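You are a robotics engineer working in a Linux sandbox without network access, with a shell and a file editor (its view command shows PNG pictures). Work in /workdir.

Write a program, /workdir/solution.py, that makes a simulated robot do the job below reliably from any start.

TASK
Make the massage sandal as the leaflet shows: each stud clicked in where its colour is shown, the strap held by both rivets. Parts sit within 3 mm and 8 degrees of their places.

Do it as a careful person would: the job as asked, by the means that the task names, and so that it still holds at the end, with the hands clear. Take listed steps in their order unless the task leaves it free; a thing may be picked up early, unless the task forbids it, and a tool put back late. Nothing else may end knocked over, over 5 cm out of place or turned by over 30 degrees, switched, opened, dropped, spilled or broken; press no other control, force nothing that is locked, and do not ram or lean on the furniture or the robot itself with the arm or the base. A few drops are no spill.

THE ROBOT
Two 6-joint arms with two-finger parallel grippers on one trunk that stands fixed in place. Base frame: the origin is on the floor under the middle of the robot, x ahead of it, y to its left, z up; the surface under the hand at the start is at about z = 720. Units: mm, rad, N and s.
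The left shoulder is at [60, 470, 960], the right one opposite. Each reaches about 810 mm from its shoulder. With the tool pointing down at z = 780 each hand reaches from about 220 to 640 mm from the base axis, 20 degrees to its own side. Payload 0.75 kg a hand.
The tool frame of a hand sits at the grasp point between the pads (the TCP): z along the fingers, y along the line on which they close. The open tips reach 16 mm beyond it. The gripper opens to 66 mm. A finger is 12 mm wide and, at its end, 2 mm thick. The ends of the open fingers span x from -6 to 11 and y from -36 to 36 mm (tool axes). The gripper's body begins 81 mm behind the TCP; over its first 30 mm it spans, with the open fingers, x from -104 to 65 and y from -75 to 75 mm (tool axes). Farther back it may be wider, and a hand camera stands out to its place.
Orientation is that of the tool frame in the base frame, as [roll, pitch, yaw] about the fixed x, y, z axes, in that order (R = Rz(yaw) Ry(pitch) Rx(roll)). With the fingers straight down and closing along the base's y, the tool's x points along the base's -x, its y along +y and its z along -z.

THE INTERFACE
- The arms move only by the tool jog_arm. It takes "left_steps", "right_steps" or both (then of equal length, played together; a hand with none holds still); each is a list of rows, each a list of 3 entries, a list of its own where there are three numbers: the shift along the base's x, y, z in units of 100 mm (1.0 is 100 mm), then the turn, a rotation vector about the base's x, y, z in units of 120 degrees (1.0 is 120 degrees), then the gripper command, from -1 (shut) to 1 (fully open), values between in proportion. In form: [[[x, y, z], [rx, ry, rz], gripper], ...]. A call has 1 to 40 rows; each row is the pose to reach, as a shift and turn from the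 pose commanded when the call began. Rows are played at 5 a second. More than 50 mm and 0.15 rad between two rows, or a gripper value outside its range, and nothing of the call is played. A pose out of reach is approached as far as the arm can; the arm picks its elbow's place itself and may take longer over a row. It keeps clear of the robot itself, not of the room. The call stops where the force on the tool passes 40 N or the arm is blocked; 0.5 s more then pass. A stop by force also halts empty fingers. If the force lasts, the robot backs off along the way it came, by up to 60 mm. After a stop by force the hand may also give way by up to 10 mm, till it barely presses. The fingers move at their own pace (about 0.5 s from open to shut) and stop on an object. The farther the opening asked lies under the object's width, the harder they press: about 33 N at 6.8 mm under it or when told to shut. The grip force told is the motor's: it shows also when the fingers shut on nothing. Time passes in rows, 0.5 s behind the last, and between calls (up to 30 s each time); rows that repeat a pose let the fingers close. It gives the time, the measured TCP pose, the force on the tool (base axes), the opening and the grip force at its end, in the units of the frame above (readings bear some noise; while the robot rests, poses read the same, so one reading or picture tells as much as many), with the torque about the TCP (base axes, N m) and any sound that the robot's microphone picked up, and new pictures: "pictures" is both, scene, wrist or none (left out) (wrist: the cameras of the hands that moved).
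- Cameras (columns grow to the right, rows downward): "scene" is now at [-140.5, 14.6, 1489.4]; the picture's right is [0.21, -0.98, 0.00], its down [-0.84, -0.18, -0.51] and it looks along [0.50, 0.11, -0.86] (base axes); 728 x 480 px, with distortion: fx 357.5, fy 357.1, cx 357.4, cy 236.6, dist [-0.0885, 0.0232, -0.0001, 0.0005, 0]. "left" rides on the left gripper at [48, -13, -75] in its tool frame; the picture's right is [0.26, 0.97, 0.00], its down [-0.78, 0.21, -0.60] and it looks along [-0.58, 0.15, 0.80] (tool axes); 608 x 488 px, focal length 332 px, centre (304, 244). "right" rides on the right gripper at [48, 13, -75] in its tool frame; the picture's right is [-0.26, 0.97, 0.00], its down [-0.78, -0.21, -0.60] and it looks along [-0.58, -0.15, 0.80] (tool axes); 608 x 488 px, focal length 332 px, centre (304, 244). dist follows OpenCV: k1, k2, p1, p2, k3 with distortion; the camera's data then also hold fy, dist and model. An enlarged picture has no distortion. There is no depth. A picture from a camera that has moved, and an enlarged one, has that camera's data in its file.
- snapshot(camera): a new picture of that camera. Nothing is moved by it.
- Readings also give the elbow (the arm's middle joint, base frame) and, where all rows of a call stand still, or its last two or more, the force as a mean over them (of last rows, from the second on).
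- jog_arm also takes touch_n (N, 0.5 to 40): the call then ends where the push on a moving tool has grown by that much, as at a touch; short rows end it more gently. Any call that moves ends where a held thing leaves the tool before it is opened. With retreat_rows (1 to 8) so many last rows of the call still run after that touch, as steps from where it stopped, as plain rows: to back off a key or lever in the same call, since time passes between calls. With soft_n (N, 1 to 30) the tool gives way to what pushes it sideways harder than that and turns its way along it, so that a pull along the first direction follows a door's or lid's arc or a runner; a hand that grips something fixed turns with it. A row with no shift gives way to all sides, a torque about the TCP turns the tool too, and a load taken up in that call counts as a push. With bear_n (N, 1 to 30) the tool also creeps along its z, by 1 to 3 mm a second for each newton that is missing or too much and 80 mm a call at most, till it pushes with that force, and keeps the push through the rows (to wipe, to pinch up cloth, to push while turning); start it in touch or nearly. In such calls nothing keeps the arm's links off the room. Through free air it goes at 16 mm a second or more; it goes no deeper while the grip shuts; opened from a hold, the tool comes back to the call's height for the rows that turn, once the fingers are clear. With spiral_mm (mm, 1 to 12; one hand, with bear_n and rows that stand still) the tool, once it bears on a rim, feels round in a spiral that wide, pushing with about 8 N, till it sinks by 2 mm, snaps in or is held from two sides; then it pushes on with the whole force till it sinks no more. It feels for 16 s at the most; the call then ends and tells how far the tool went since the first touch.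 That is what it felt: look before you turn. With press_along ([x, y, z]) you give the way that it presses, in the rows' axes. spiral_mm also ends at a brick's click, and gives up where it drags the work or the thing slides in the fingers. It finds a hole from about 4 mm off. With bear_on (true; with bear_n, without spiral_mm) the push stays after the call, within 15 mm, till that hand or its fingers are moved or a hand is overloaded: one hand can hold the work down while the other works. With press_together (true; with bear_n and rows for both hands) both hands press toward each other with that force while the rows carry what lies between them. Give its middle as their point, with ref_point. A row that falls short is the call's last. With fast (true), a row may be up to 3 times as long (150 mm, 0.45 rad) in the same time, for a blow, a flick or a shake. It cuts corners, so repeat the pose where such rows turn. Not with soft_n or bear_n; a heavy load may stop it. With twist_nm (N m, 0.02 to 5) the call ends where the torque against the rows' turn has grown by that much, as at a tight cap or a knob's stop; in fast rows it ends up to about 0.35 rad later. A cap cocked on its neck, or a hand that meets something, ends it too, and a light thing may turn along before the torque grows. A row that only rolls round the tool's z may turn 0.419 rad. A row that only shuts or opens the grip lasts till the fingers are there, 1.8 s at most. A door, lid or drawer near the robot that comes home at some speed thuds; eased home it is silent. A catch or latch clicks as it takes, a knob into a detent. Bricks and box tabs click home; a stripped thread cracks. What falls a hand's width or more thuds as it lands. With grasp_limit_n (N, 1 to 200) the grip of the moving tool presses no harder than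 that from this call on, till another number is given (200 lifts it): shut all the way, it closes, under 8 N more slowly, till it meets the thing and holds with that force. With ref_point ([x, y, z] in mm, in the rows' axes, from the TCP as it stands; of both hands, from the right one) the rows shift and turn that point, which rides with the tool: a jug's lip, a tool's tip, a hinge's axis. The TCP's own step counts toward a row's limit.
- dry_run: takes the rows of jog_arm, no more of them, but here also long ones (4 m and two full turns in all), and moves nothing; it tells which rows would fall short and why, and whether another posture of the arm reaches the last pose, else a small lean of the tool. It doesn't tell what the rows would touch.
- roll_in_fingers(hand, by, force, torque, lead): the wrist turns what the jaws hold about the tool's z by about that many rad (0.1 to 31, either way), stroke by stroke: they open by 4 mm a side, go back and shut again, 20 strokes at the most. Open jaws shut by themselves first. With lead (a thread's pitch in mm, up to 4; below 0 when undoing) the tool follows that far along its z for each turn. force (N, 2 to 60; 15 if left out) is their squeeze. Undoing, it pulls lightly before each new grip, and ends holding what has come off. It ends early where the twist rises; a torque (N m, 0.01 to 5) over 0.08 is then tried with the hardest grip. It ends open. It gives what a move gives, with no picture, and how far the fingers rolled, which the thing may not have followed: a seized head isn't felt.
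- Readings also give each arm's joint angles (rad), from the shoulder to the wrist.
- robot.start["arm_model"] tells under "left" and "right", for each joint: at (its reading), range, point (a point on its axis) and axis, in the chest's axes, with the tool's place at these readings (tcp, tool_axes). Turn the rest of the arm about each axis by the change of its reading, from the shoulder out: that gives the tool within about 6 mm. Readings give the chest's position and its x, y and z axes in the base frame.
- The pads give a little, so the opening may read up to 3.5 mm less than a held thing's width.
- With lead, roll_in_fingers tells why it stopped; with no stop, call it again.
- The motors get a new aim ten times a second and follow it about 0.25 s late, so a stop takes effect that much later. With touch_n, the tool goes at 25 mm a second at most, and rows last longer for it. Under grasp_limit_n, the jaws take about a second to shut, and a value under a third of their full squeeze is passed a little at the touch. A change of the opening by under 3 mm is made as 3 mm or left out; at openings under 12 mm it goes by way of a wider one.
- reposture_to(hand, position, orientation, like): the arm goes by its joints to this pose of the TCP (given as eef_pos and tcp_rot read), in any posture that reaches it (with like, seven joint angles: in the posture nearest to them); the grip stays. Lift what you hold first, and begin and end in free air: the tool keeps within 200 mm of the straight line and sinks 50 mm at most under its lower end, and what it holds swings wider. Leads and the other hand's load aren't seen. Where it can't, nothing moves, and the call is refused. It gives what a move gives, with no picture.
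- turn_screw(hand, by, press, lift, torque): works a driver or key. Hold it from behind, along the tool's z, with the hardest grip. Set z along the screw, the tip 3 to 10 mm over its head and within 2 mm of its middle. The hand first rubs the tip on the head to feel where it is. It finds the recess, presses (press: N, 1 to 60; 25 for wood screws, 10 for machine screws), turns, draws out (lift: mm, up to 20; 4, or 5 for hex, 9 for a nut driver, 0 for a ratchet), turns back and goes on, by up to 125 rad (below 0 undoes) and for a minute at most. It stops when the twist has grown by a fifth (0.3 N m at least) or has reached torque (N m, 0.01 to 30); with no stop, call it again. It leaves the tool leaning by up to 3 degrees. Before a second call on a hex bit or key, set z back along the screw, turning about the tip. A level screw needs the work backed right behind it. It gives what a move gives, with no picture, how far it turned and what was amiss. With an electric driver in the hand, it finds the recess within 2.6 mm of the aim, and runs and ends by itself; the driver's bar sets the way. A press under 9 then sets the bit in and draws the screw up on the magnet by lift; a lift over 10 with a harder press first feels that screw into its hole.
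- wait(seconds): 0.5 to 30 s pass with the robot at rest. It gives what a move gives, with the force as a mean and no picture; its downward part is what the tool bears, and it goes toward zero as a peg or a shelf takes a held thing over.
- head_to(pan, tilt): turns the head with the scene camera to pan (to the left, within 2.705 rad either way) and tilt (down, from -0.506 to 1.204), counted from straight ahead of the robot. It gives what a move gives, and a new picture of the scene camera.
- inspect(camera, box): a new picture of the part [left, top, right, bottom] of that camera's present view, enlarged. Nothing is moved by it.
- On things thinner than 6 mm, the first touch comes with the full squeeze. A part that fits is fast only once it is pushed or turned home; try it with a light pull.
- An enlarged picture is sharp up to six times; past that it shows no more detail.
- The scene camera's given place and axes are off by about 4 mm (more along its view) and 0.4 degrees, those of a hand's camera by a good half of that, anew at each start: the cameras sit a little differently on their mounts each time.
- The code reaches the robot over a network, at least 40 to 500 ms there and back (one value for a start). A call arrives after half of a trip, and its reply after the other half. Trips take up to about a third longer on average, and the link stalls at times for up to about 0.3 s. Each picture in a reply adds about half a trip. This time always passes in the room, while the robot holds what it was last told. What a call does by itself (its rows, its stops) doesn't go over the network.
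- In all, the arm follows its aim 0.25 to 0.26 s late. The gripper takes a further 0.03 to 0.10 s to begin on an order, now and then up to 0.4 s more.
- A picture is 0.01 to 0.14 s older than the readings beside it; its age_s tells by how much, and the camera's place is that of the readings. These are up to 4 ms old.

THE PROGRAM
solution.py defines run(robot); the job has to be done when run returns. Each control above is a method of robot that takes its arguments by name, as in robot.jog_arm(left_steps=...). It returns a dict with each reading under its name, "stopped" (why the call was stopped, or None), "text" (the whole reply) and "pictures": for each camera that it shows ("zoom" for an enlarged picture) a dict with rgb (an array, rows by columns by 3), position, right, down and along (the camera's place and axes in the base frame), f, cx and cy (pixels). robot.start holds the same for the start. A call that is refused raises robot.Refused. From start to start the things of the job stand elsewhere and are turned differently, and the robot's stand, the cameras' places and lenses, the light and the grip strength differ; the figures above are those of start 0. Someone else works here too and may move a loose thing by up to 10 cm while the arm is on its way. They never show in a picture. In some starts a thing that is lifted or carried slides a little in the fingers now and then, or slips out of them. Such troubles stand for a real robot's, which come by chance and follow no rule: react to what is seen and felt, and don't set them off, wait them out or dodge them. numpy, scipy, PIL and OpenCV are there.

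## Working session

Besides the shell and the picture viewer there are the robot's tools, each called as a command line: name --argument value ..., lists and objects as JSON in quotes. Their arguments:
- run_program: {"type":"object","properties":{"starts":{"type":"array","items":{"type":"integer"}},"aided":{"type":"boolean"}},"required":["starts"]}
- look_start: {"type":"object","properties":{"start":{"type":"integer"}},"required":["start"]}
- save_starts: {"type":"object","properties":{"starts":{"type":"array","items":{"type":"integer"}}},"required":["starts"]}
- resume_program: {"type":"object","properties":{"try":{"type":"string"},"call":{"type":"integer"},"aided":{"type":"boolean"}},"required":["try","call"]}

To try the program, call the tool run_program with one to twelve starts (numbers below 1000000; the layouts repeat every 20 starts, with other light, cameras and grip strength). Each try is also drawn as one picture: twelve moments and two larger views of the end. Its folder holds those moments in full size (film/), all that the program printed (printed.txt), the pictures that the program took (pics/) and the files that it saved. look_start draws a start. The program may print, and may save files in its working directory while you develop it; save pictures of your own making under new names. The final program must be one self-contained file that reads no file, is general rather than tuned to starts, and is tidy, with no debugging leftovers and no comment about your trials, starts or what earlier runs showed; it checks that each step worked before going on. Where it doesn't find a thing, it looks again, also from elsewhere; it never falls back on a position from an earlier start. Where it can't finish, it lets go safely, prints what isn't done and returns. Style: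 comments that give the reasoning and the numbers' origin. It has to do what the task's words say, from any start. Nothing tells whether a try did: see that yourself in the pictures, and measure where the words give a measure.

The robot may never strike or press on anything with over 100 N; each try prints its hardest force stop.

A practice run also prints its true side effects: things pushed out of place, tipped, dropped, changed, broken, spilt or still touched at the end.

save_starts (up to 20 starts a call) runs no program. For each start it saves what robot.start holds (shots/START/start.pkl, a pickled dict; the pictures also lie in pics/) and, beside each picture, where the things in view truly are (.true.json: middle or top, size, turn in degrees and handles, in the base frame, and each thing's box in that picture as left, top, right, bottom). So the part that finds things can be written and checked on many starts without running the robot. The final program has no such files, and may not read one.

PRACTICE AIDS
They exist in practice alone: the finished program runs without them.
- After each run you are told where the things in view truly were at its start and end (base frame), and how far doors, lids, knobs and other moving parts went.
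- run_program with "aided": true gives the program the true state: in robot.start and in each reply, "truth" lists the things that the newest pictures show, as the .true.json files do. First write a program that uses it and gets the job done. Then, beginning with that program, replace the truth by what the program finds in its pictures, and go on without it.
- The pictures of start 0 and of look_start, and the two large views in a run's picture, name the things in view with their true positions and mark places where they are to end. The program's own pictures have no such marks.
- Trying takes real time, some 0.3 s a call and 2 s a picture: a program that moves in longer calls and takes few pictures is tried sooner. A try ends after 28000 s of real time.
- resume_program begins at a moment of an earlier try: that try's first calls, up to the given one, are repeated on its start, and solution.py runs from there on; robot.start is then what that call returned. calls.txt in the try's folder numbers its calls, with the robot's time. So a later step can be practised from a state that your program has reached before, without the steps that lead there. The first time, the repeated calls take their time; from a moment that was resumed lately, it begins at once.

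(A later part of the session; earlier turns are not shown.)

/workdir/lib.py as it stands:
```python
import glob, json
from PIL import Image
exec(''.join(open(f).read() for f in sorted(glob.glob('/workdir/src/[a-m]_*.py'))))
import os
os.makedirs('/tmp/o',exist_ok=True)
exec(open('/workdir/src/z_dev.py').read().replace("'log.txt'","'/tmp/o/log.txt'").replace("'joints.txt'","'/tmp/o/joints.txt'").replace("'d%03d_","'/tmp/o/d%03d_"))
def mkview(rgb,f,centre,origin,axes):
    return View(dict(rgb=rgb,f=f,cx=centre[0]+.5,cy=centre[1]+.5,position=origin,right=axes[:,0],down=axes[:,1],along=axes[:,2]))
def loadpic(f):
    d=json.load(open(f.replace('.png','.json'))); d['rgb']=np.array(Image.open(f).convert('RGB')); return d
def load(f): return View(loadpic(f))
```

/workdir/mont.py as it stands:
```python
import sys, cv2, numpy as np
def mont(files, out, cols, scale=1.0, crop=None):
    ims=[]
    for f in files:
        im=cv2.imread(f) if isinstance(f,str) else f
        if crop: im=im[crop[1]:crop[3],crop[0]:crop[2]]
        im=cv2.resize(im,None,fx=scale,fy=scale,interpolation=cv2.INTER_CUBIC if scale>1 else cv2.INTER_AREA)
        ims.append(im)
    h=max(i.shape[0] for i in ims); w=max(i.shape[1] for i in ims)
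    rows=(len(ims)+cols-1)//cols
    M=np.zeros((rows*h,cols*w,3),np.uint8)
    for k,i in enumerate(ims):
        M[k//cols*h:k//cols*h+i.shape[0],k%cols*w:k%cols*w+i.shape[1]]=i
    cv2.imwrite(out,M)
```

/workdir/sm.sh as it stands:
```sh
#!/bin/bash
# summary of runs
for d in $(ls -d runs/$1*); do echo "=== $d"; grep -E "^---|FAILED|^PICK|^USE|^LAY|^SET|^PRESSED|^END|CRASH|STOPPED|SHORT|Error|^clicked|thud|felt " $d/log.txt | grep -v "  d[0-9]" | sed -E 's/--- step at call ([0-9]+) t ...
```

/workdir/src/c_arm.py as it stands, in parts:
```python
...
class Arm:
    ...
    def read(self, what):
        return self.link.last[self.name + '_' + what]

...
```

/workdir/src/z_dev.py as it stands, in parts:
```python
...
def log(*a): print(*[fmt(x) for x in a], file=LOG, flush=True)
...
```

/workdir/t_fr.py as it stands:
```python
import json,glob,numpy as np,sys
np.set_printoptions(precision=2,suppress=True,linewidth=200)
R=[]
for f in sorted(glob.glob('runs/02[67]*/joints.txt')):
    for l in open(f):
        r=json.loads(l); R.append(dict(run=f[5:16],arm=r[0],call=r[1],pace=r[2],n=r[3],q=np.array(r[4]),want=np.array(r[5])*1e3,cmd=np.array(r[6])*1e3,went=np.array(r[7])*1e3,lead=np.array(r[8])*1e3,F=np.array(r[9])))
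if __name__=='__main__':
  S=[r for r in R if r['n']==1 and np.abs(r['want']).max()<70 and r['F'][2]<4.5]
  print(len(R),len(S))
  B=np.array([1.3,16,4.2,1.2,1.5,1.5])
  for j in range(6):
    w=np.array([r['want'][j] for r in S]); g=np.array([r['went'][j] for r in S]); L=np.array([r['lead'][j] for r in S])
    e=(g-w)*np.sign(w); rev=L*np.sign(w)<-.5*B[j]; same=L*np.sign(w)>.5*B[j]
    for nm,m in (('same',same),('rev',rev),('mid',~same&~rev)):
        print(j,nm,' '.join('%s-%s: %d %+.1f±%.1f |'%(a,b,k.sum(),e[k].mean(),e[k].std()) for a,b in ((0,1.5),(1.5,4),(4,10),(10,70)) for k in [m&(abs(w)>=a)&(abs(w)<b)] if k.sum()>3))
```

run_program --starts '[22,25,27,23]' --aided true

```text
start 22: the program ran to its end; ended at 922 s after 479 calls; force stops 1, the hardest at 40 N; side effects: none; picture: runs/028_start22/film.png
truly, at the start (base frame, mm): wooden sandal sole middle [471.0, 10.0, 742.0], turned -91.0 degrees; black sandal strap middle [308.0, 48.0, 763.0], turned -58.0 degrees; large red massage stud middle [397.0, 186.0, 741.0], turned -123.0 degrees; medium yellow massage stud middle [336.0, 274.0, 738.0], turned -139.0 degrees; small blue massage stud middle [415.0, -199.0, 746.0], turned -91.0 degrees; large red massage stud middle [508.0, -199.0, 741.0], turned 17.0 degrees; medium yellow massage stud middle [472.0, 220.0, 746.0], turned -91.0 degrees; small blue massage stud middle [322.0, 181.0, 736.0], turned 172.0 degrees; medium yellow massage stud middle [563.0, -219.0, 730.0], turned 25.0 degrees; large red massage stud middle [538.0, 252.0, 741.0], turned -135.0 degrees; medium yellow massage stud middle [404.0, -288.0, 738.0], turned -125.0 degrees; small blue massage stud middle [434.0, 317.0, 736.0], turned -63.0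 degrees; brass rivet middle [365.0, -198.0, 743.0], turned -91.0 degrees; brass rivet middle [334.0, -216.0, 736.0], turned 134.0 degrees; grey work board middle [409.0, 11.0, 732.0], turned -91.0 degrees
truly, at the end (base frame, mm): wooden sandal sole middle [416.0, -22.0, 742.0], turned -111.0 degrees; black sandal strap middle [405.0, -44.0, 780.0], turned -111.0 degrees; large red massage stud middle [397.0, 186.0, 741.0], turned -123.0 degrees; medium yellow massage stud middle [337.0, 272.0, 738.0], turned -53.0 degrees; small blue massage stud middle [415.0, -199.0, 746.0], turned -91.0 degrees; large red massage stud middle [508.0, -199.0, 741.0], turned 17.0 degrees; medium yellow massage stud middle [460.0, 44.0, 756.0], turned -148.0 degrees; small blue massage stud middle [322.0, 179.0, 737.0], turned -99.0 degrees; medium yellow massage stud middle [563.0, -219.0, 730.0], turned 25.0 degrees; large red massage stud middle [538.0, 252.0, 741.0], turned -135.0 degrees; medium yellow massage stud middle [406.0, -289.0, 738.0], turned -40.0 degrees; small blue massage stud middle [437.0, 318.0, 737.0], turned 14.0 degrees; brass rivet middle [452.0, -32.0, 756.0], turned -149.0 degrees; brass rivet middle [379.0, -4.0, 756.0], turned -58.0 degrees
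Did not work: the strap is not where it was
Did not work: it slipped out of the right hand
Did not work: the fingers missed a brass part
Did not work: the fingers missed a brass part
Did not work: it is not where it was
Did not work: the sole does not look as it should
Not done: the red part at [-112.    2.] of the sole is not in; the blue part at [-80. -17.] of the sole is not in; the red part at [-45.  18.] of the sole is not in; the yellow part at [-43. -19.] of the sole is not in; the blue part at [-4. -1.] of the sole is not in; the yellow part at [35.  0.] of the sole is not in; the red part at [81. 26.] of the sole is not in; the yellow part at [ 79. -16.] of the sole is not in; the blue part at [112.   8.] of the sole is not in

start 25: the program ran to its end; ended at 519 s after 338 calls; force stops 0; side effects: none; picture: runs/028_start25/film.png
truly, at the start (base frame, mm): wooden sandal sole middle [596.0, -133.0, 742.0], turned 70.0 degrees; black sandal strap middle [392.0, -39.0, 763.0], turned -19.0 degrees; large red massage stud middle [472.0, 100.0, 747.0], turned -91.0 degrees; medium yellow massage stud middle [362.0, 169.0, 738.0], turned -58.0 degrees; small blue massage stud middle [468.0, -320.0, 746.0], turned -91.0 degrees; large red massage stud middle [588.0, -321.0, 740.0], turned 89.0 degrees; medium yellow massage stud middle [528.0, 66.0, 738.0], turned 10.0 degrees; small blue massage stud middle [359.0, 132.0, 736.0], turned -90.0 degrees; medium yellow massage stud middle [507.0, -397.0, 737.0], turned -20.0 degrees; large red massage stud middle [549.0, 193.0, 741.0], turned 79.0 degrees; medium yellow massage stud middle [454.0, -409.0, 738.0], turned -19.0 degrees; small blue massage stud middle [478.0, 197.0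, 736.0], turned 51.0 degrees; brass rivet middle [357.0, -322.0, 736.0], turned -74.0 degrees; brass rivet middle [363.0, -390.0, 736.0], turned -69.0 degrees; grey work board middle [460.0, -110.0, 732.0], turned -91.0 degrees
truly, at the end (base frame, mm): wooden sandal sole middle [423.0, -170.0, 742.0], turned 35.0 degrees; black sandal strap middle [444.0, -158.0, 780.0], turned 35.0 degrees; large red massage stud middle [472.0, 100.0, 747.0], turned -91.0 degrees; medium yellow massage stud middle [362.0, 169.0, 738.0], turned -58.0 degrees; small blue massage stud middle [370.0, -230.0, 755.0], turned -125.0 degrees; large red massage stud middle [588.0, -321.0, 740.0], turned 89.0 degrees; medium yellow massage stud middle [528.0, 66.0, 738.0], turned 10.0 degrees; small blue massage stud middle [359.0, 132.0, 737.0], turned -90.0 degrees; medium yellow massage stud middle [507.0, -397.0, 737.0], turned -20.0 degrees; large red massage stud middle [549.0, 193.0, 741.0], turned 79.0 degrees; medium yellow massage stud middle [453.0, -409.0, 738.0], turned -19.0 degrees; small blue massage stud middle [478.0, 197.0, 737.0], turned 51.0 degrees; brass rivet middle [443.0, -206.0, 756.0], turned -103.0 degrees; brass rivet middle [399.0, -142.0, 756.0], turned -179.0 degrees
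Did not work: the strap is not where it was
Did not work: the sole is not where it was
Not done: the red part at [-112.    2.] of the sole is not in; the yellow part at [-80.  20.] of the sole is not in; the red part at [-45.  18.] of the sole is not in; the yellow part at [-43. -19.] of the sole is not in; the blue part at [-4. -1.] of the sole is not in; the yellow part at [35.  0.] of the sole is not in; the red part at [81. 26.] of the sole is not in; the yellow part at [ 79. -16.] of the sole is not in; the blue part at [112.   8.] of the sole is not in

start 27: the program ran to its end; ended at 397 s after 261 calls; force stops 0; side effects: none; picture: runs/028_start27/film.png
truly, at the start (base frame, mm): wooden sandal sole middle [541.0, -145.0, 742.0], turned -131.0 degrees; black sandal strap middle [321.0, -125.0, 763.0], turned -143.0 degrees; large red massage stud middle [417.0, 39.0, 740.0], turned 0.0 degrees; medium yellow massage stud middle [340.0, 168.0, 738.0], turned -114.0 degrees; small blue massage stud middle [420.0, -310.0, 746.0], turned -90.0 degrees; large red massage stud middle [517.0, -311.0, 741.0], turned 73.0 degrees; medium yellow massage stud middle [513.0, 135.0, 738.0], turned -65.0 degrees; small blue massage stud middle [377.0, 20.0, 736.0], turned -60.0 degrees; medium yellow massage stud middle [464.0, -396.0, 738.0], turned -86.0 degrees; large red massage stud middle [519.0, 182.0, 741.0], turned -91.0 degrees; medium yellow massage stud middle [420.0, -360.0, 746.0], turned -90.0 degrees; small blue massage stud middle [420.0, 160.0, 746.0], turned -90.0 degrees; brass rivet middle [311.0, -326.0, 736.0], turned -56.0 degrees; brass rivet middle [391.0, -399.0, 736.0], turned -8.0 degrees; grey work board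 middle [410.0, -100.0, 732.0], turned -90.0 degrees
truly, at the end (base frame, mm): wooden sandal sole middle [445.0, -143.0, 742.0], turned -116.0 degrees; black sandal strap middle [432.0, -164.0, 780.0], turned -115.0 degrees; large red massage stud middle [417.0, 39.0, 740.0], turned 0.0 degrees; medium yellow massage stud middle [340.0, 168.0, 738.0], turned -114.0 degrees; small blue massage stud middle [443.0, -139.0, 755.0], turned 168.0 degrees; large red massage stud middle [517.0, -311.0, 741.0], turned 73.0 degrees; medium yellow massage stud middle [513.0, 135.0, 738.0], turned -65.0 degrees; small blue massage stud middle [377.0, 20.0, 737.0], turned -60.0 degrees; medium yellow massage stud middle [464.0, -396.0, 738.0], turned -86.0 degrees; large red massage stud middle [519.0, 182.0, 741.0], turned -91.0 degrees; medium yellow massage stud middle [420.0, -360.0, 746.0], turned -90.0 degrees; small blue massage stud middle [420.0, 160.0, 746.0], turned -90.0 degrees; brass rivet middle [310.0, -326.0, 736.0], turned -56.0 degrees; brass rivet middle [409.0, -121.0, 756.0], turned 109.0 degrees
Did not work: no part that is still needed can be taken
Did not work: no part that is still needed can be taken
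Did not work: no part that is still needed can be taken
Did not work: no part that is still needed can be taken
Did not work: no part that is still needed can be taken
Not done: the red part at [-112.    2.] of the sole is not in; the yellow part at [-80.  20.] of the sole is not in; the blue part at [-80. -17.] of the sole is not in; the red part at [-45.  18.] of the sole is not in; the yellow part at [-43. -19.] of the sole is not in; the yellow part at [35.  0.] of the sole is not in; the red part at [81. 26.] of the sole is not in; the yellow part at [ 79. -16.] of the sole is not in; the blue part at [112.   8.] of the sole is not in; the brass part at [-6. 39.] of the sole is not in

start 23: the program ran to its end; ended at 631 s after 338 calls; force stops 0; side effects: none; picture: runs/028_start23/film.png
truly, at the start (base frame, mm): wooden sandal sole middle [539.0, -217.0, 742.0], turned -59.0 degrees; black sandal strap middle [311.0, -166.0, 763.0], turned 83.0 degrees; large red massage stud middle [395.0, -26.0, 741.0], turned 108.0 degrees; medium yellow massage stud middle [329.0, 35.0, 738.0], turned -56.0 degrees; small blue massage stud middle [420.0, -410.0, 746.0], turned -90.0 degrees; large red massage stud middle [470.0, -410.0, 747.0], turned -90.0 degrees; medium yellow massage stud middle [470.0, 10.0, 746.0], turned -90.0 degrees; small blue massage stud middle [297.0, -29.0, 736.0], turned 19.0 degrees; medium yellow massage stud middle [509.0, -469.0, 738.0], turned 0.0 degrees; large red massage stud middle [437.0, 189.0, 730.0], turned 61.0 degrees; medium yellow massage stud middle [420.0, -460.0, 746.0], turned -90.0 degrees; small blue massage stud middle [392.0, 107.0, 736.0], turned -88.0 degrees; brass rivet middle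 [311.0, -443.0, 736.0], turned -60.0 degrees; brass rivet middle [315.0, -477.0, 736.0], turned 53.0 degrees; grey work board middle [410.0, -200.0, 732.0], turned -90.0 degrees; cream brush cup middle [610.0, -570.0, 768.0], turned -90.0 degrees
truly, at the end (base frame, mm): wooden sandal sole middle [450.0, -188.0, 742.0], turned -62.0 degrees; black sandal strap middle [460.0, -210.0, 780.0], turned -61.0 degrees; large red massage stud middle [395.0, -26.0, 741.0], turned 108.0 degrees; medium yellow massage stud middle [329.0, 35.0, 738.0], turned -56.0 degrees; small blue massage stud middle [447.0, -187.0, 755.0], turned -125.0 degrees; large red massage stud middle [470.0, -410.0, 747.0], turned -90.0 degrees; medium yellow massage stud middle [470.0, 10.0, 746.0], turned -90.0 degrees; small blue massage stud middle [297.0, -28.0, 737.0], turned 19.0 degrees; medium yellow massage stud middle [509.0, -469.0, 738.0], turned 0.0 degrees; large red massage stud middle [437.0, 189.0, 730.0], turned 61.0 degrees; medium yellow massage stud middle [420.0, -460.0, 746.0], turned -90.0 degrees; small blue massage stud middle [392.0, 107.0, 736.0], turned -88.0 degrees; brass rivet middle [311.0, -443.0, 736.0], turned -60.0 degrees; brass rivet middle [412.0, -207.0, 763.0], turned 136.0 degrees
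Did not work: the sole is not where it was
Did not work: the sole does not look as it should
Did not work: the sole does not look as it should
Did not work: it is not where it was
Did not work: it is not where it was
Did not work: the fingers missed a brass part
Not done: the red part at [-112.    2.] of the sole is not in; the yellow part at [-80.  20.] of the sole is not in; the blue part at [-80. -17.] of the sole is not in; the red part at [-45.  18.] of the sole is not in; the yellow part at [-43. -19.] of the sole is not in; the yellow part at [35.  0.] of the sole is not in; the red part at [81. 26.] of the sole is not in; the yellow part at [ 79. -16.] of the sole is not in; the blue part at [112.   8.] of the sole is not in; the brass part at [-6. 39.] of the sole is not in; the brass part at [ -6. -39.] of the sole is not in
```

```bash
cd /workdir && ./sm.sh 028 130
```

```text
=== runs/028_start22
@0 | PICK left yellow [464.2, 221.7, 745.0] [-0.0, -0.0, -1.0] tool [0.3, 0.17, -0.94] angle 20.0 width 16 29 | USE yellow 16.95 1.8 1 5.76 | SET yellow 1 True 11.17 ([491.0, 88.0, 756.0], -157.0, 1)
@67
@97 | PICK STRAP right 0.08 [-0.2, 0.1, -0.98] | FAILED the strap is not where it was
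@108 | PICK STRAP right 2.47 [-0.19, 0.3, -0.94] |     STOPPED stopped in row 13 (right hand): the held thing left the tool; the commanded pose is now the measured one | FAILED it slipped out of the right hand
@129 | PICK STRAP right 1.86 [-0.2, -0.1, -0.98] |   [felt [-9.8 -9.7 -9.7 -9.6]] 323.6 [392.8, -54.2, 810.4] F [6.0, 0.8, 9.1] w 49.0  
@187 | PICK right brass [328.3, -213.6, 736.0] [-0.71, 0.7, 0.0] tool [0.35, -0.35, -0.87] angle 120.0 width 5.56 15.56 |     STOPPED stopped in row 1 (right hand): the force on the tool passed its limit at 40 N (the readings are from after the stop);  | FAILED the fingers missed a brass part
@218 | PICK right brass [318.1, -225.7, 736.0] [-0.66, 0.75, -0.0] tool [0.33, -0.38, -0.87] angle 120.0 width 5.56 15.56 | LAY brass 8.63 [313.0, 80.8, 748.8] [-0.87, -0.5, 0.0] [0.43, 0.25, -0.87]
@241 | PICK left brass [328.2, 87.5, 736.0] [-0.88, -0.47, -0.0] tool [-0.57, -0.3, -0.77] angle 50.0 width 12 25 | FAILED the fingers missed a brass part
@260 | PICK left brass [297.1, 81.8, 736.0] [-0.07, -1.0, -0.0] tool [-0.04, -0.64, -0.77] angle 50.0 width 12 25 | USE brass 48.32 3.63 11 4.45 |     STOPPED stopped in row 5 (left hand): it sank and bears again, or is held from two sides; the commanded pose is now the measur |   [felt 6.1 [0.7 4.2]] 571.5 [376.7, 13.9, 784.9] F [-0.2, 1.3, 2.7] w 10.8 stopped in row 5 (left hand): it sank and bears again, | SET brass 11 False 18.79 ([387.0, -3.0, 764.0], -10.0, 72)
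@313 | PICK left brass [430.8, -19.9, 760.0] [-0.42, -0.91, -0.0] tool [-0.27, -0.58, -0.77] angle 50.0 width 12 25 | USE brass 47.96 3.19 11 4.45 |     STOPPED stopped in row 5 (left hand): it sank and bears again, or is held from two sides; the commanded pose is now the measur |   [felt 14.6 [-1.6  2.3]] 677.2 [375.0, 8.3, 776.8] F [0.3, 1.6, 4.7] w 10.8 stopped in row 5 (left hand): it sank and bears again | SET brass 11 False 14.72 ([379.0, -4.0, 758.0], -60.0, 1)
@356 | PRESSED 11 True False ([379.0, -4.0, 756.0], -58.0, 1)
@379 | PICK right brass [560.3, -216.9, 729.0] [0.0, 0.0, 1.0] tool [0.43, -0.25, -0.87] angle 150.0 width 5.56 15.56 | FAILED it is not where it was
@388 | PICK right brass [360.0, -195.9, 745.0] [-0.0, -0.0, -1.0] tool [0.54, -0.54, -0.64] angle 50.0 width 12 25 | USE brass 50.28 inf None None | LAY brass 11.38 [365.3, 105.5, 744.1] [0.87, 0.5, 0.0] [0.55, 0.33, -0.77]
@412 | PICK left brass [391.5, 118.3, 736.0] [0.89, 0.47, 0.0] tool [0.57, 0.3, -0.77] angle 50.0 width 12 25 | USE brass 49.6 3.36 10 4.71 | FAILED the sole does not look as it should
@441 | USE brass 49.49 5.77 10 4.45 | SET brass 10 True 12.42 ([452.0, -32.0, 756.0], -149.0, 1)
@473 | END ['the red part at [-112.    2.] of the sole is not in', 'the blue part at [-80. -17.] of the sole is not in', 'the red part at | 
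=== runs/028_start23
@0 | PICK right blue [425.2, -422.4, 745.0] [-0.0, -0.0, -1.0] tool [-0.09, 0.33, -0.94] angle 20.0 width 13.0 26.0 | USE blue 18.77 1.5 5 1.31 |     STOPPED stopped in row 5 (right hand): it sank and bears again, or is held from two sides; the commanded pose is now the measu |   [felt 9.1 [ 0.3 -0.4]] 112.2 [540.4, -228.0, 774.3] F [-3.1, -2.5, 4.6] w 11.5 stopped in row 5 (right hand): it sank and bears  | SET blue 5 True 9.12 ([535.0, -217.0, 755.0], -123.0, 0)
@65
@94 | PICK STRAP right 0.08 [-0.2, 0.1, -0.98] |     STOPPED stopped in row 5 (right hand): it sank and bears again, or is held from two sides; the commanded pose is now the measu |   [felt [-6.1 -5.9 -7.3 -7.1]] 211.5 [484.6, -232.4, 810.3] F [-1.9, -0.9, 4.5] w 49.0 stopped in row 5 (right hand): it sank and 
@133 | PICK right brass [318.7, -490.5, 736.0] [0.77, -0.64, 0.0] tool [-0.26, 0.22, -0.94] angle -110.0 width 12 25 | LAY brass 3.32 [366.2, -363.1, 745.8] [0.5, -0.87, 0.01] [-0.17, 0.3, -0.94]
@166 | PICK right brass [366.0, -364.1, 736.0] [0.51, -0.86, 0.0] tool [0.33, -0.55, -0.77] angle 50.0 width 12 25 | USE brass 47.0 2.13 11 5.5 | FAILED the sole is not where it was
@193 | USE brass 47.0 2.58 11 5.24 |   [felt 7.6 [-4.7  2.3]] 369.3 [417.2, -209.0, 782.0] F [8.3, 9.0, 7.7] w 10.8   | SET brass 11 False 13.16 ([414.0, -206.0, 764.0], 134.0, 27)
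@232 | FAILED the sole does not look as it should
@245 | FAILED the sole does not look as it should
@259 | PICK right brass [426.0, -473.9, 745.0] [-0.0, -0.0, -1.0] tool [-0.32, -0.56, -0.77] angle 40.0 width 12 25 | FAILED it is not where it was
@286 | PICK right brass [428.3, -474.8, 745.0] [-0.0, -0.0, -1.0] tool [0.17, 0.62, -0.77] angle 40.0 width 12 25 | FAILED it is not where it was
@299 | PICK right brass [423.7, -472.5, 745.0] [-0.0, -0.0, -1.0] tool [-0.17, -0.62, -0.77] angle 40.0 width 12 25 | FAILED the fingers missed a brass part | END ['the red part at [-112.    2.] of the sole is not in', 'the yellow part at [-80.  20.] of the sole is not in', 'the blue part | 
=== runs/028_start25
@0 | PICK right blue [474.2, -321.6, 745.0] [-0.0, -0.0, -1.0] tool [0.0, 0.34, -0.94] angle 20.0 width 13.0 26.0 | USE blue 20.52 1.71 2 0.79 |     STOPPED stopped in row 5 (right hand): it sank and bears again, or is held from two sides; the commanded pose is now the measu |   [felt 8.0 [-0.4 -0. ]] 110.9 [590.7, -214.6, 775.2] F [-4.9, -1.8, 6.2] w 11.4 stopped in row 5 (right hand): it sank and bears  | SET blue 2 True 8.99 ([585.0, -213.0, 755.0], -130.0, 1)
@78
@113
@132 | PICK STRAP right 0.29 [-0.2, 0.1, -0.98] | FAILED the strap is not where it was
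@143 | PICK STRAP right 2.94 [-0.17, 0.48, -0.86]
@177 | PICK right brass [364.9, -322.9, 736.0] [0.94, 0.34, -0.0] tool [-0.16, -0.06, -0.98] angle -100.0 width 12 25 | LAY brass 4.51 [363.8, -305.3, 747.6] [0.0, 1.0, 0.0] [-0.0, -0.17, -0.98]
@197 | PICK right brass [361.3, -305.0, 736.0] [-0.0, 1.0, -0.0] tool [-0.0, 0.64, -0.77] angle 50.0 width 12 25 | USE brass 48.04 3.49 11 1.05 | FAILED the sole is not where it was
@218 | USE brass 48.04 3.73 11 1.57 |     STOPPED stopped in row 5 (right hand): it sank and bears again, or is held from two sides; the commanded pose is now the measu |   [felt 14.0 [-2.7 -2. ]] 388.9 [449.1, -216.6, 775.0] F [-0.6, -2.0, 5.0] w 10.8 stopped in row 5 (right hand): it sank and bears | SET brass 11 True 14.55 ([443.0, -205.0, 757.0], -104.0, 2)
@255 | PICK right brass [371.2, -390.7, 736.0] [0.91, 0.41, 0.0] tool [-0.31, -0.14, -0.94] angle -110.0 width 12 25 | LAY brass 4.74 [363.2, -378.8, 746.6] [0.0, 1.0, -0.0] [-0.0, -0.34, -0.94]
@274 | PICK right brass [362.0, -379.1, 736.0] [0.01, 1.0, -0.0] tool [0.01, 0.64, -0.77] angle 50.0 width 12 25 | USE brass 47.91 3.58 10 0.26 | SET brass 10 True 12.57 ([399.0, -142.0, 756.0], -179.0, 1)
@332 | END ['the red part at [-112.    2.] of the sole is not in', 'the yellow part at [-80.  20.] of the sole is not in', 'the red part  | 
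=== runs/028_start27
@0 | PICK right blue [415.4, -312.1, 745.0] [-0.0, -0.0, -1.0] tool [-0.09, 0.33, -0.94] angle 20.0 width 13.0 26.0 | USE blue 21.25 1.78 5 0.0 |     STOPPED stopped in row 5 (right hand): it sank and bears again, or is held from two sides; the commanded pose is now the measu |   [felt 11.3 [-0.5 -2.9]] 112.3 [531.4, -149.6, 772.5] F [-4.6, -2.1, 7.2] w 11.4 stopped in row 5 (right hand): it sank and bears | SET blue 5 True 11.72 ([538.0, -145.0, 756.0], 167.0, 2)
@70
@97 | PICK STRAP right 0.37 [-0.2, 0.1, -0.98]
@133 | PICK right brass [386.0, -402.3, 736.0] [-0.06, -1.0, 0.0] tool [-0.01, -0.17, -0.98] angle -80.0 width 12 25 | LAY brass 9.82 [382.8, -27.7, 748.9] [1.0, -0.0, 0.0] [0.17, -0.0, -0.98]
@153 | PICK left brass [390.6, -25.3, 736.0] [1.0, -0.01, 0.0] tool [0.64, -0.01, -0.77] angle 50.0 width 12 25 | USE brass 46.93 6.2 11 4.71 | SET brass 11 False 14.14 ([410.0, -123.0, 760.0], 109.0, 16)
@208 | PRESSED 11 True False ([409.0, -121.0, 756.0], 109.0, 1)
@233 | FAILED no part that is still needed can be taken
@239 | FAILED no part that is still needed can be taken
@244 | FAILED no part that is still needed can be taken
@250 | FAILED no part that is still needed can be taken
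@255 | FAILED no part that is still needed can be taken | END ['the red part at [-112.    2.] of the sole is not in', 'the yellow part at [-80.  20.] of the sole is not in', 'the blue part | 
```

```bash
cd /workdir && for s in 23 25 27; do echo == $s; awk '/^USE blue/,/^SET/' runs/028_start$s/log.txt | grep -v "^    d[0-9]" | cut -c1-170; done
```

```text
== 23
USE blue 18.77 1.5 5 1.31
    arrived right [0.5, 0.21, 0.61] [-0.22, -0.05, -0.09]
    spots 8 [np.int64(7), np.int64(11), np.int64(13), np.int64(6), np.int64(12), np.int64(4), np.int64(5), np.int64(2)]
    sole [-0.8, 7.8, 3.2] [2.32, -0.53, -2.75] 208 208.0
      miss [-0.52, 0.65, -1.15] [2.2, 1.4, 1.7]
    held [5.6, -0.2, 19.4] 19.21 -0.02 [38.0, 14.0] [36.0, 14.0] 1
    sole [0.54, -0.72, 0.54] [-0.12, 0.02, -0.2] 231 231.0
    tip [-0.2, 0.3, 14.1] [-0.01, 0.0, -1.0]
      miss [0.39, -0.24, 0.35] [2.0, 1.4, 2.7]
    held [6.1, -0.5, 19.5] 19.4 -0.02 [41.0, 14.0] [38.0, 12.0] 1
    sole [0.11, -0.36, -0.26] [-0.04, -0.01, -0.03] 185 185.0
    tip [-0.39, 0.11, 2.68] [-0.0, -0.01, -1.0]
  [stroke 1.5 [0.3 0.2]] 106.7 [540.5, -227.3, 781.9] F [-1.2, -3.7, 8.6] w 11.5  
  [bear 1.5] 108.6 [540.4, -227.4, 781.9] F [1.2, 0.2, 2.1] w 11.5  
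    HEARD ['heard: snap']
    STOPPED stopped in row 5 (right hand): it sank and bears again, or is held from two sides; the commanded pose is now the measured one
  [felt 9.1 [ 0.3 -0.4]] 112.2 [540.4, -228.0, 774.3] F [-3.1, -2.5, 4.6] w 11.5 stopped in row 5 (right hand): it sank and bears again, or is held from two sides; the co
  [seated 9.1] 114.0 [540.4, -228.0, 774.3] F [-2.5, -0.8, 5.4] w 11.5  
SET blue 5 True 9.12 ([535.0, -217.0, 755.0], -123.0, 0)
== 25
USE blue 20.52 1.71 2 0.79
    arrived right [-0.5, -1.86, 0.17] [0.27, -0.13, 0.38]
    spots 11 [np.int64(12), np.int64(10), np.int64(13), np.int64(4), np.int64(14), np.int64(5), np.int64(6), np.int64(7), np.int64(11), np.int64(8)]
    sole [-2.47, -2.77, -0.95] [-1.7, -1.2, 3.1] 199 198.0
      miss [0.07, -1.16, 0.72] [-5.2, -2.6, 1.3]
    held [6.2, -0.5, 19.5] 20.69 -0.02 [43.0, 15.0] [40.0, 15.0] 1
    sole [0.13, 0.33, 0.16] [0.06, -0.02, 0.16] 145 145.0
    tip [-0.3, 1.1, 11.8] [0.0, -0.01, -1.0]
      miss [0.07, -0.36, 1.53] [-1.0, -1.0, 0.5]
      miss [0.74, 0.4, -0.67] [4.4, 1.4, -3.4]
      miss [-3.3, -0.2, -1.7] [-6.1, -3.5, 0.1]
    held [6.2, -0.5, 19.3] 21.08 -0.02 [43.0, 15.0] [40.0, 14.0] 1
    sole [0.07, 0.02, -0.11] [-0.02, 0.19, -0.01] 121 121.0
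    tip [-1.12, -1.28, 1.98] [-0.01, -0.0, -1.0]
      miss [-0.32, 0.22, -0.69] [6.9, 3.0, -2.4]
    held [6.3, -0.6, 19.2] 20.94 -0.02 [43.0, 15.0] [40.0, 15.0] 1
    sole [0.1, -0.15, 0.02] [0.04, -0.12, -0.02] 130 130.0
    tip [0.3, -0.2, 3.7] [0.01, -0.0, -1.0]
  [stroke -0.0 [-1.5  0.2]] 106.3 [589.8, -214.4, 783.2] F [-0.1, 1.0, 3.5] w 11.4  
  [bear -0.0] 108.2 [589.9, -214.4, 783.2] F [-0.1, -0.6, 6.5] w 11.4  
    STOPPED stopped in row 5 (right hand): it sank and bears again, or is held from two sides; the commanded pose is now the measured one
  [felt 8.0 [-0.4 -0. ]] 110.9 [590.7, -214.6, 775.2] F [-4.9, -1.8, 6.2] w 11.4 stopped in row 5 (right hand): it sank and bears again, or is held from two sides; the co
  [seated 8.0] 112.5 [590.7, -214.6, 775.2] F [-3.3, -0.8, 5.7] w 11.4  
  [press 7] 114.7 [590.7, -214.7, 775.2] F [-3.2, -1.6, 9.0] w 11.4  
    HEARD ['heard: snap']
  [press 14] 117.0 [590.6, -214.8, 773.9] F [-4.3, -1.7, 18.5] w 11.4  heard: snap
  [let off] 119.0 [590.7, -214.7, 774.2] F [-1.0, 0.6, 3.2] w 11.4  
SET blue 2 True 8.99 ([585.0, -213.0, 755.0], -130.0, 1)
== 27
USE blue 21.25 1.78 5 0.0
    arrived right [0.04, -1.76, 0.24] [0.17, -0.24, -0.01]
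    spots 17 [np.int64(7), np.int64(11), np.int64(13), np.int64(6), np.int64(4), np.int64(12), np.int64(2), np.int64(5), np.int64(0), np.int64(10), np.int64(3), np.int64(
    sole [7.8, -3.0, -0.7] [-3.7, -0.3, 3.9] 252 252.0
      miss [0.05, -0.18, 0.13] [-5.0, -5.0, 0.5]
    held [5.8, -0.1, 20.1] 21.08 -0.02 [44.0, 16.0] [42.0, 16.0] 1
    sole [0.15, 0.15, 0.58] [0.04, 0.07, -0.02] 250 250.0
    tip [-0.2, -0.3, 12.7] [0.01, -0.01, -1.0]
      miss [-0.55, 0.36, -0.04] [-5.1, -3.8, 0.9]
      miss [-0.68, -0.15, -0.04] [-4.0, -3.1, 1.0]
      miss [0.72, 0.25, 1.46] [5.8, 5.2, -2.5]
    held [5.8, -0.1, 20.2] 21.28 -0.01 [44.0, 16.0] [42.0, 16.0] 1
    sole [-0.2, 0.07, -0.2] [-0.0, -0.0, 0.05] 221 221.0
    tip [-0.73, -0.39, 2.5] [-0.01, 0.0, -1.0]
  [stroke -0.0 [1.7 1.2]] 99.1 [534.2, -144.9, 783.9] F [-4.3, -2.9, 2.9] w 11.5  
  [bear -0.0] 101.0 [534.4, -144.8, 783.9] F [-5.9, -5.3, 4.9] w 11.5  
    STOPPED stopped in row 5 (right hand): it sank and bears again, or is held from two sides; the commanded pose is now the measured one
  [felt 11.3 [-0.5 -2.9]] 112.3 [531.4, -149.6, 772.5] F [-4.6, -2.1, 7.2] w 11.4 stopped in row 5 (right hand): it sank and bears again, or is held from two sides; the c
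  [seated 11.2] 113.9 [531.4, -149.5, 772.6] F [-2.9, -1.4, 6.1] w 11.4  
  [press 7] 116.1 [531.0, -149.6, 772.6] F [0.0, -0.1, 10.0] w 11.4  
  [press 14] 118.3 [531.4, -149.7, 772.6] F [-5.9, -3.9, 18.2] w 11.4  
    HEARD ['heard: snap']
  [press 21] 120.5 [531.4, -149.9, 772.4] F [-3.2, -1.1, 26.3] w 11.4  heard: snap
  [let off] 122.9 [530.9, -149.5, 772.1] F [5.1, 3.1, 5.1] w 11.4  
SET blue 5 True 11.72 ([538.0, -145.0, 756.0], 167.0, 2)
```

```bash
cd /workdir && cat > t_st.py <<'EOF'
import glob,re,sys,numpy as np
for pre in sys.argv[1:]:
    S=[];M=[]
    for d in sorted(glob.glob('runs/%s*'%pre)):
        try: L=open(d+'/log.txt').read().splitlines()
        except: continue
        for i,l in enumerate(L):
            m=re.search(r'\[stroke (-?[\d.]+) \[\s*(-?[\d.]+)\s+(-?[\d.]+)\s*\]',l)
            if m: S.append([float(x) for x in m.groups()])
            m=re.search(r'^      miss \[(.*?)\]',l)
            if m: M.append(eval('['+m.group(1)+']')+[L[i-1].startswith('      miss')])
    S=np.array(S);M=np.array(M,float)
    print(pre,len(S),'sunk',(S[:,0]>3).mean().round(2),'lat',np.percentile(np.hypot(S[:,1],S[:,2]),[25,50,75,90]).round(1),
      '| first miss',np.percentile(np.hypot(*M[M[:,3]==0,:2].T),[25,50,75,90]).round(1),'later',np.percentile(np.hypot(*M[M[:,3]==1,:2].T),[25,50,75,90]).round(1),len(M))
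EOF
python3 t_st.py 023 024 025 026 027 028; ls runs | tail -30 | tr '\n' ' '; head -c 1500 t_fr5.py
```

```text
018_start1 019_start20 019_start25 019_start28 019_start35 019_start37 019_start39 020_start1 021_start1 022_start1 023_start1 023_start22 023_start23 023_start24 024_start1 025_start1 026_start1 026_start22 026_start23 026_start25 026_start26 027_start1 027_start22 027_start25 027_start26 027_start27 028_start22 028_start23 028_start25 028_start27 from t_fr import R
from lib import *
np.set_printoptions(precision=2,suppress=True,linewidth=200)
class Rb: pass
r=Rb(); r.start=pickle.load(open('shots/0/start.pkl','rb')); L=Link(r); A={n:Arm(L,n) for n in ('left','right')}
def sag(q):
    s,c=np.sin(q[1]+q[2]),np.cos(q[1]+q[2])
    return -np.array([0,.025*np.sin(q[1]+CRANK)+.008*s,.007*s,-.008*s*np.sin(q[3])*np.sin(q[4]),.008*(c*np.sin(q[4])+s*np.cos(q[3])*np.cos(q[4])),0])
B=np.array([2.3,20,6.8,1.8,2.2,2.8])/1e3; OLD=np.array([0.0013, 0.016, 0.0042, 0.0012, 0.0015, 0.0015])
E=[];P=[]
for i,r in enumerate(R):
    ok=r['F'][2]<5 and r['pace']>3 and np.abs(r['went']-r['want']).max()<110 and min(r['q'][4],r['q'][4]+r['went'][4]/1e3)>.35
    a=A[r['arm']]; q=r['q']; q1=q+r['went']/1e3
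    p0,a0=a.forward(q); p1,a1=a.forward(q+r['cmd']/1e3)
    s0=r['lead']/1e3/OLD; s1=s0+(r['cmd']-r['want'])/1e3/OLD
    p,ax=a.forward(q+sag(q)+B*s0); e=(a.inverse(p+p1-p0,a1@a0.T@ax)-sag(q1)-B*s1-q1)*1e3
    r['e']=e if ok else None
lo=np.array([r['e'] for r in R if r['e'] is not None and r['n']>2]); print('long',lo.std(0),lo.mean(0))
pairs=[(a,b) for a,b in zip(R,R[1:]) if a['e'] is not None and b['e'] is not None and a['arm']==b['arm'] and b['n']==1 and np.abs(a['q']+a['went']/1e3-b['q']).max()<.002]
for j in range(6):
  for nm,sel in (('prev short',lambda a:a['n']==1),('prev long',lambda a:a['n']>1)):
    x=np.array([(a['e'][j],b['e'][j]) for a,b in pairs if sel(a) and abs(a['went'][j])>4 and abs(b['went'][j])>2]); k=np.polyfit(x[:,0],x[:,Traceback (most recent call last):
  File "/workdir/t_st.py", line 13, in <module>
    print(pre,len(S),'sunk',(S[:,0]>3).mean().round(2),'lat',np.percentile(np.hypot(S[:,1],S[:,2]),[25,50,75,90]).round(1),
                             ~^^^^^
IndexError: too many indices for array: array is 1-dimensional, but 2 were indexed
```

```bash
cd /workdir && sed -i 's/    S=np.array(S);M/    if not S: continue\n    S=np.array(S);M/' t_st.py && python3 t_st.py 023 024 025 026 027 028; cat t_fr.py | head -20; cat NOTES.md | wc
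```

```text
026 8 sunk 0.25 lat [1.  2.  4.  4.3] | first miss [1.1 1.5 2.2 2.7] later [0.5 0.8 1.3 1.8] 146
027 7 sunk 0.29 lat [0.7 0.9 2.  2.4] | first miss [1.  1.6 2.4 3.2] later [0.6 0.9 1.4 2.2] 647
028 14 sunk 0.07 lat [0.9 1.8 3.1 3.3] | first miss [0.6 1.  1.4 1.9] later [0.7 0.8 1.1 1.3] 215
import json,glob,numpy as np,sys
np.set_printoptions(precision=2,suppress=True,linewidth=200)
R=[]
for f in sorted(glob.glob('runs/02[67]*/joints.txt')):
    for l in open(f):
        r=json.loads(l); R.append(dict(run=f[5:16],arm=r[0],call=r[1],pace=r[2],n=r[3],q=np.array(r[4]),want=np.array(r[5])*1e3,cmd=np.array(r[6])*1e3,went=np.array(r[7])*1e3,lead=np.array(r[8])*1e3,F=np.array(r[9])))
if __name__=='__main__':
  S=[r for r in R if r['n']==1 and np.abs(r['want']).max()<70 and r['F'][2]<4.5]
  print(len(R),len(S))
  B=np.array([1.3,16,4.2,1.2,1.5,1.5])
  for j in range(6):
    w=np.array([r['want'][j] for r in S]); g=np.array([r['went'][j] for r in S]); L=np.array([r['lead'][j] for r in S])
    e=(g-w)*np.sign(w); rev=L*np.sign(w)<-.5*B[j]; same=L*np.sign(w)>.5*B[j]
    for nm,m in (('same',same),('rev',rev),('mid',~same&~rev)):
        print(j,nm,' '.join('%s-%s: %d %+.1f±%.1f |'%(a,b,k.sum(),e[k].mean(),e[k].std()) for a,b in ((0,1.5),(1.5,4),(4,10),(10,70)) for k in [m&(abs(w)>=a)&(abs(w)<b)] if k.sum()>3))
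      9     181    1013
```

```bash
cd /workdir && for s in 22 23; do echo == $s; awk '/^USE brass/,/^SET|FAILED|^LAY/' runs/028_start$s/log.txt | grep -v "^    d[0-9]* \(held\|sole\)" | sed 's/np.int64//g' | cut -c1-140 | grep -v "STOPPED"; done | head -150
```

```text
== 22
USE brass 48.32 3.63 11 4.45
    arrived left [-1.03, -0.51, -2.81] [-0.2, 0.11, 0.15]
    spots 9 [(3), (4), (5), (6)]
    sole [-7.7, 1.4, -6.7] [1.29, -1.77, -2.97] 397 256.0
      miss [0.89, -0.24, -0.76] [-3.9, 4.4, 1.9]
    held [9.3, 0.2, 19.6] 47.48 0.01 [43.0, 43.0] [32.0, 43.0] 1
    sole [0.43, -1.43, -0.57] [-0.26, -0.33, -0.22] 574 296.0
    d112 close
    tip [-1.0, 1.1, 14.5] [-0.01, -0.01, -1.0]
      miss [0.27, 0.32, -0.09] [-4.2, 3.9, 2.7]
    held [8.5, 0.5, 21.4] 49.46 0.0 [43.0, 43.0] [31.0, 43.0] 1
    sole [-0.16, 0.04, 0.26] [-0.01, 0.09, 0.15] 420 229.0
    d115 close
    tip [-0.31, -1.69, 2.22] [-0.0, 0.03, -1.0]
      miss [-0.55, 1.11, -0.12] [5.4, -4.8, -3.1]
      miss [0.1, 0.45, -0.23] [5.6, -4.5, -2.1]
    held [9.2, 0.1, 20.4] 48.42 0.01 [43.0, 43.0] [34.0, 42.0] 1
    sole [-0.49, -0.3, -0.06] [0.22, 0.22, -0.03] 459 236.0
    d118 close
    tip [0.4, 0.8, 3.5] [0.02, -0.03, -1.0]
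      miss [-0.84, -1.1, -0.55] [-4.0, 3.7, 1.2]
      miss [-1.05, -0.49, -0.25] [-3.3, 4.4, 1.3]
      miss [-0.11, 0.63, -0.26] [-0.5, 0.5, 0.6]
    held [8.7, 0.5, 22.0] 50.37 0.0 [45.0, 44.0] [37.0, 44.0] 1
    sole [0.27, 0.36, 0.14] [-0.16, -0.13, -0.05] 440 214.0
    d121 close
    tip [-0.22, -2.21, 2.47] [0.0, 0.04, -1.0]
  [stroke -1.0 [-0.4 -3.2]] 557.7 [375.6, 6.3, 792.0] F [0.1, 0.1, 6.2] w 10.8  
  [stroke -0.9 [-0.3 -3.3]] 559.3 [375.6, 6.5, 791.8] F [0.4, -1.8, 9.3] w 10.8  
  [bear -0.1] 561.2 [377.1, 9.2, 791.1] F [3.3, -2.8, 8.6] w 10.8  
    d122 before
  [felt 6.1 [0.7 4.2]] 571.5 [376.7, 13.9, 784.9] F [-0.2, 1.3, 2.7] w 10.8 stopped in row 5 (left hand): it sank and bears again, or is hel
    d123 felt
  [seated 5.1] 574.8 [379.9, 9.1, 785.6] F [-5.5, 6.1, 7.5] w 10.8  
  [press 7] 577.2 [381.7, 12.9, 775.6] F [-2.4, 8.1, 12.0] w 11.0  
  [press 14] 579.6 [382.1, 13.3, 773.1] F [-3.6, 10.5, 21.3] w 10.8  
  [press 19] 581.6 [382.9, 14.3, 771.6] F [-6.2, 12.5, 28.7] w 11.0  
  [let off] 584.0 [383.4, 13.3, 772.1] F [2.5, 2.1, 0.9] w 10.8  
SET brass 11 False 18.79 ([387.0, -3.0, 764.0], -10.0, 72)
USE brass 47.96 3.19 11 4.45
    arrived left [-1.41, 0.07, 0.91] [-0.3, -0.13, -0.15]
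    spots 9 [(3), (4), (5), (6)]
    sole [-5.7, 0.6, -6.0] [1.46, -1.76, -2.33] 399 247.0
      miss [2.16, -0.49, -0.02] [-3.8, 3.2, 1.6]
    held [9.1, 0.7, 19.8] 46.81 0.03 [44.0, 42.0] [36.0, 42.0] 1
    sole [1.09, -1.61, -0.84] [-0.37, -0.32, -0.23] 551 255.0
    d135 close
    tip [-2.5, 1.7, 14.1] [-0.02, -0.01, -1.0]
      miss [-0.42, -0.11, -1.08] [-4.5, 4.2, 2.0]
      miss [-0.11, 1.15, -0.08] [-3.7, 4.3, 1.7]
      miss [0.17, 0.21, 0.93] [4.9, -3.3, -2.7]
    held [9.0, 0.5, 21.5] 48.52 0.03 [44.0, 43.0] [36.0, 43.0] 1
    sole [-0.04, -0.34, -0.08] [-0.23, 0.03, 0.03] 414 220.0
    d138 close
    tip [0.23, -0.32, 2.42] [0.01, 0.03, -1.0]
  [stroke -1.6 [ 2.  -1.4]] 656.1 [378.0, 5.0, 792.9] F [-2.8, 2.6, 8.3] w 10.8  
  [stroke -1.5 [ 1.7 -2.8]] 657.7 [377.8, 3.9, 792.7] F [-0.5, 1.8, 11.4] w 10.8  
  [bear -1.2] 659.6 [377.8, 5.3, 792.5] F [5.4, -4.1, 6.2] w 10.8  
    d139 before
  [felt 14.6 [-1.6  2.3]] 677.2 [375.0, 8.3, 776.8] F [0.3, 1.6, 4.7] w 10.8 stopped in row 5 (left hand): it sank and bears again, or is he
    d140 felt
  [seated 14.6] 679.2 [375.0, 8.3, 776.8] F [-0.8, 2.9, 3.5] w 10.8  
  [press 7] 681.6 [375.2, 7.8, 776.7] F [-3.2, 4.6, 13.5] w 10.8  
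  [press 14] 684.0 [375.3, 7.8, 776.4] F [-3.4, 5.5, 22.3] w 10.8  
  [press 18] 685.7 [375.5, 7.6, 776.3] F [-8.6, 7.7, 27.1] w 10.8  
  [let off] 688.0 [375.5, 7.6, 776.6] F [-2.3, 4.3, 5.4] w 10.8  
SET brass 11 False 14.72 ([379.0, -4.0, 758.0], -60.0, 1)
USE brass 50.28 inf None None
LAY brass 11.38 [365.3, 105.5, 744.1] [0.87, 0.5, 0.0] [0.55, 0.33, -0.77]
USE brass 49.6 3.36 10 4.71
    arrived left [-0.57, 1.67, -1.21] [0.1, 0.19, -0.74]
    spots 8 [(6), (8), (7), (9)]
    sole [-2.3, 2.1, -6.2] [2.41, -1.2, -2.85] 368 186.0
      miss [1.4, 0.43, 0.34] [-4.5, 4.5, 2.0]
    held [9.2, -0.1, 15.8] 49.68 0.01 [37.0, 44.0] [32.0, 44.0] 1
    sole [-1.28, 0.43, 0.39] [-0.95, -1.33, 0.41] 509 233.0
    d170 close
    tip [0.3, -1.1, 12.6] [-0.02, 0.02, -1.0]
      miss [0.52, 0.95, -1.2] [1.5, -0.5, 0.9]
      miss [0.01, 0.09, -0.31] [1.6, -1.7, 1.4]
    held [9.1, -0.1, 16.2] 49.49 0.01 [37.0, 44.0] [34.0, 44.0] 1
    sole [-0.13, 0.23, -0.1] [0.18, 0.35, 0.65] 467 177.0
FAILED the sole does not look as it should
USE brass 49.49 5.77 10 4.45
    arrived left [-0.62, 1.15, -0.56] [0.12, -0.17, 0.16]
    spots 8 [(6), (8), (7), (9)]
    sole [-0.9, 2.5, -5.2] [2.54, -1.78, -1.4] 388 254.0
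      miss [0.7, 0.22, -0.49] [-6.5, 5.7, 0.8]
    held [9.1, -0.0, 15.8] 50.73 0.0 [37.0, 45.0] [34.0, 45.0] 1
    sole [0.73, 0.2, -0.21] [-0.35, 0.17, -0.31] 585 263.0
    d179 close
    tip [-1.3, -0.0, 13.9] [0.01, 0.02, -1.0]
      miss [0.73, 1.08, -0.34] [-6.7, 4.3, 1.3]
      miss [-0.54, 0.19, -0.24] [-6.1, 4.4, 1.9]
    held [8.3, 0.3, 17.6] 51.82 0.01 [38.0, 45.0] [29.0, 42.0] 1
    sole [0.09, 0.8, -0.13] [-0.0, 0.23, 0.13] 543 265.0
    d182 close
    tip [0.45, -2.66, 2.79] [0.02, 0.02, -1.0]
      miss [-0.9, -0.17, -0.16] [0.1, -2.3, 1.5]
      miss [0.51, -0.93, 0.84] [7.6, -5.9, -3.2]
      miss [-0.15, 0.09, -1.07] [-7.8, 5.1, 2.1]
    held [9.2, -0.1, 15.6] 49.75 0.01 [37.0, 44.0] [33.0, 43.0] 1
    sole [-0.37, 0.1, -0.35] [-0.02, -0.02, 0.12] 554 250.0
    d185 close
    tip [0.4, 1.6, 3.6] [-0.02, -0.04, -1.0]
      miss [0.66, -1.15, 2.81] [-0.6, 0.6, -3.1]
      miss [-0.21, -0.13, 0.81] [-0.1, 0.7, -3.1]
    held [8.3, 0.2, 18.0] 51.37 -0.0 [38.0, 45.0] [32.0, 43.0] 1
    sole [0.44, 0.01, 0.09] [0.03, 0.03, -0.06] 546 266.0
    d188 close
    tip [-0.49, -1.95, 1.29] [-0.0, 0.03, -1.0]
  [stroke 1.4 [ 0. -1.]] 900.3 [447.5, -23.1, 786.6] F [-0.2, -0.4, 0.8] w 10.8  
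  [bear 10.7] 902.3 [446.0, -22.2, 777.2] F [-5.3, 4.9, 6.3] w 10.8  
  [seated 10.8] 903.8 [446.0, -22.2, 777.1] F [-5.5, 6.0, 4.4] w 10.8  
    HEARD ['heard: snap']
  [press 7] 906.4 [446.3, -22.5, 775.5] F [-5.0, 7.8, 18.2] w 10.8  heard: snap
  [let off] 908.0 [446.3, -22.5, 775.5] F [1.8, 1.7, 8.9] w 10.8  
SET brass 10 True 12.42 ([452.0, -32.0, 756.0], -149.0, 1)
== 23
USE brass 47.0 2.13 11 5.5
    arrived right [-1.31, -0.63, -0.87] [0.08, 0.1, -0.15]
    spots 9 [(6), (7)]
    d74 nosole
FAILED the sole is not where it was
USE brass 47.0 2.58 11 5.24
    arrived right [-1.76, -1.09, 1.43] [0.33, -0.2, 0.04]
    spots 14 [(6), (7), (8), (9)]
    sole [-7.0, 2.5, -6.2] [2.29, 1.24, -1.73] 374 223.0
      miss [-0.16, -1.28, -0.74] [0.1, 0.1, 2.0]
    held [8.9, 0.1, 18.8] 45.97 0.01 [40.0, 42.0] [35.0, 40.0] 1
    sole [-1.2, -0.27, -1.01] [0.35, -1.09, 0.11] 622 317.0
    d82 close
    tip [1.7, 1.7, 14.9] [-0.02, -0.03, -1.0]
      miss [-0.59, -0.16, 0.6] [0.7, 1.4, 2.0]
      miss [-0.19, 0.94, 1.1] [2.9, 3.4, -4.0]
      miss [-0.84, 0.27, -0.09] [-0.4, -1.0, -3.5]
    held [9.0, 0.2, 19.1] 45.6 0.01 [40.0, 41.0] [31.0, 39.0] 1
    sole [0.01, -0.18, -0.11] [0.01, -0.19, -0.18] 499 251.0
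    d85 close
    tip [0.94, -0.05, 2.88] [0.0, -0.01, -1.0]
      miss [0.35, -2.01, -0.43] [3.8, 4.7, -3.4]
      miss [0.05, -1.39, -0.61] [2.4, 5.7, -3.8]
      miss [0.56, 0.39, 0.6] [3.6, 5.6, -3.2]
    held [8.9, 0.2, 18.9] 45.68 0.01 [40.0, 41.0] [32.0, 41.0] 1
    sole [0.07, -0.08, 0.02] [-0.08, -0.08, 0.09] 486 253.0
    d88 close
    tip [0.14, -0.57, 2.9] [-0.0, 0.0, -1.0]
  [stroke -1.6 [2.1 1.7]] 347.8 [423.9, -210.2, 791.3] F [-5.4, -4.6, 7.3] w 10.8  
  [stroke -1.1 [3.8 0.8]] 349.5 [425.0, -211.0, 790.7] F [-0.7, 4.5, 17.1] w 10.8  
```

```bash
cd /workdir && cat m.py | head -30; python3 m.py 028_start22 3 0.9 116 117 121 122 123 139
```

```text
import sys,glob,os
from mont import mont
# m.py run cols scale pattern...
d=sys.argv[1]
if d=='-': d=sorted(glob.glob('runs/*'))[-1]
elif not os.path.isdir(d): d=sorted(glob.glob('runs/*'+d+'*'))[-1]
fs=[]
for p in sys.argv[4:]:
    if p.isdigit(): p='d%03d_*.jpg'%int(p)
    if '-' in p and p.replace('-','').isdigit():
        a,b=map(int,p.split('-')); fs+=[f for k in range(a,b+1) for f in sorted(glob.glob(d+'/d%03d_*.jpg'%k))]
    else: fs+=sorted(glob.glob(d+'/'+p))
print(len(fs),d); mont(fs,'v/a.png',int(sys.argv[2]),float(sys.argv[3]))
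6 runs/028_start22
```

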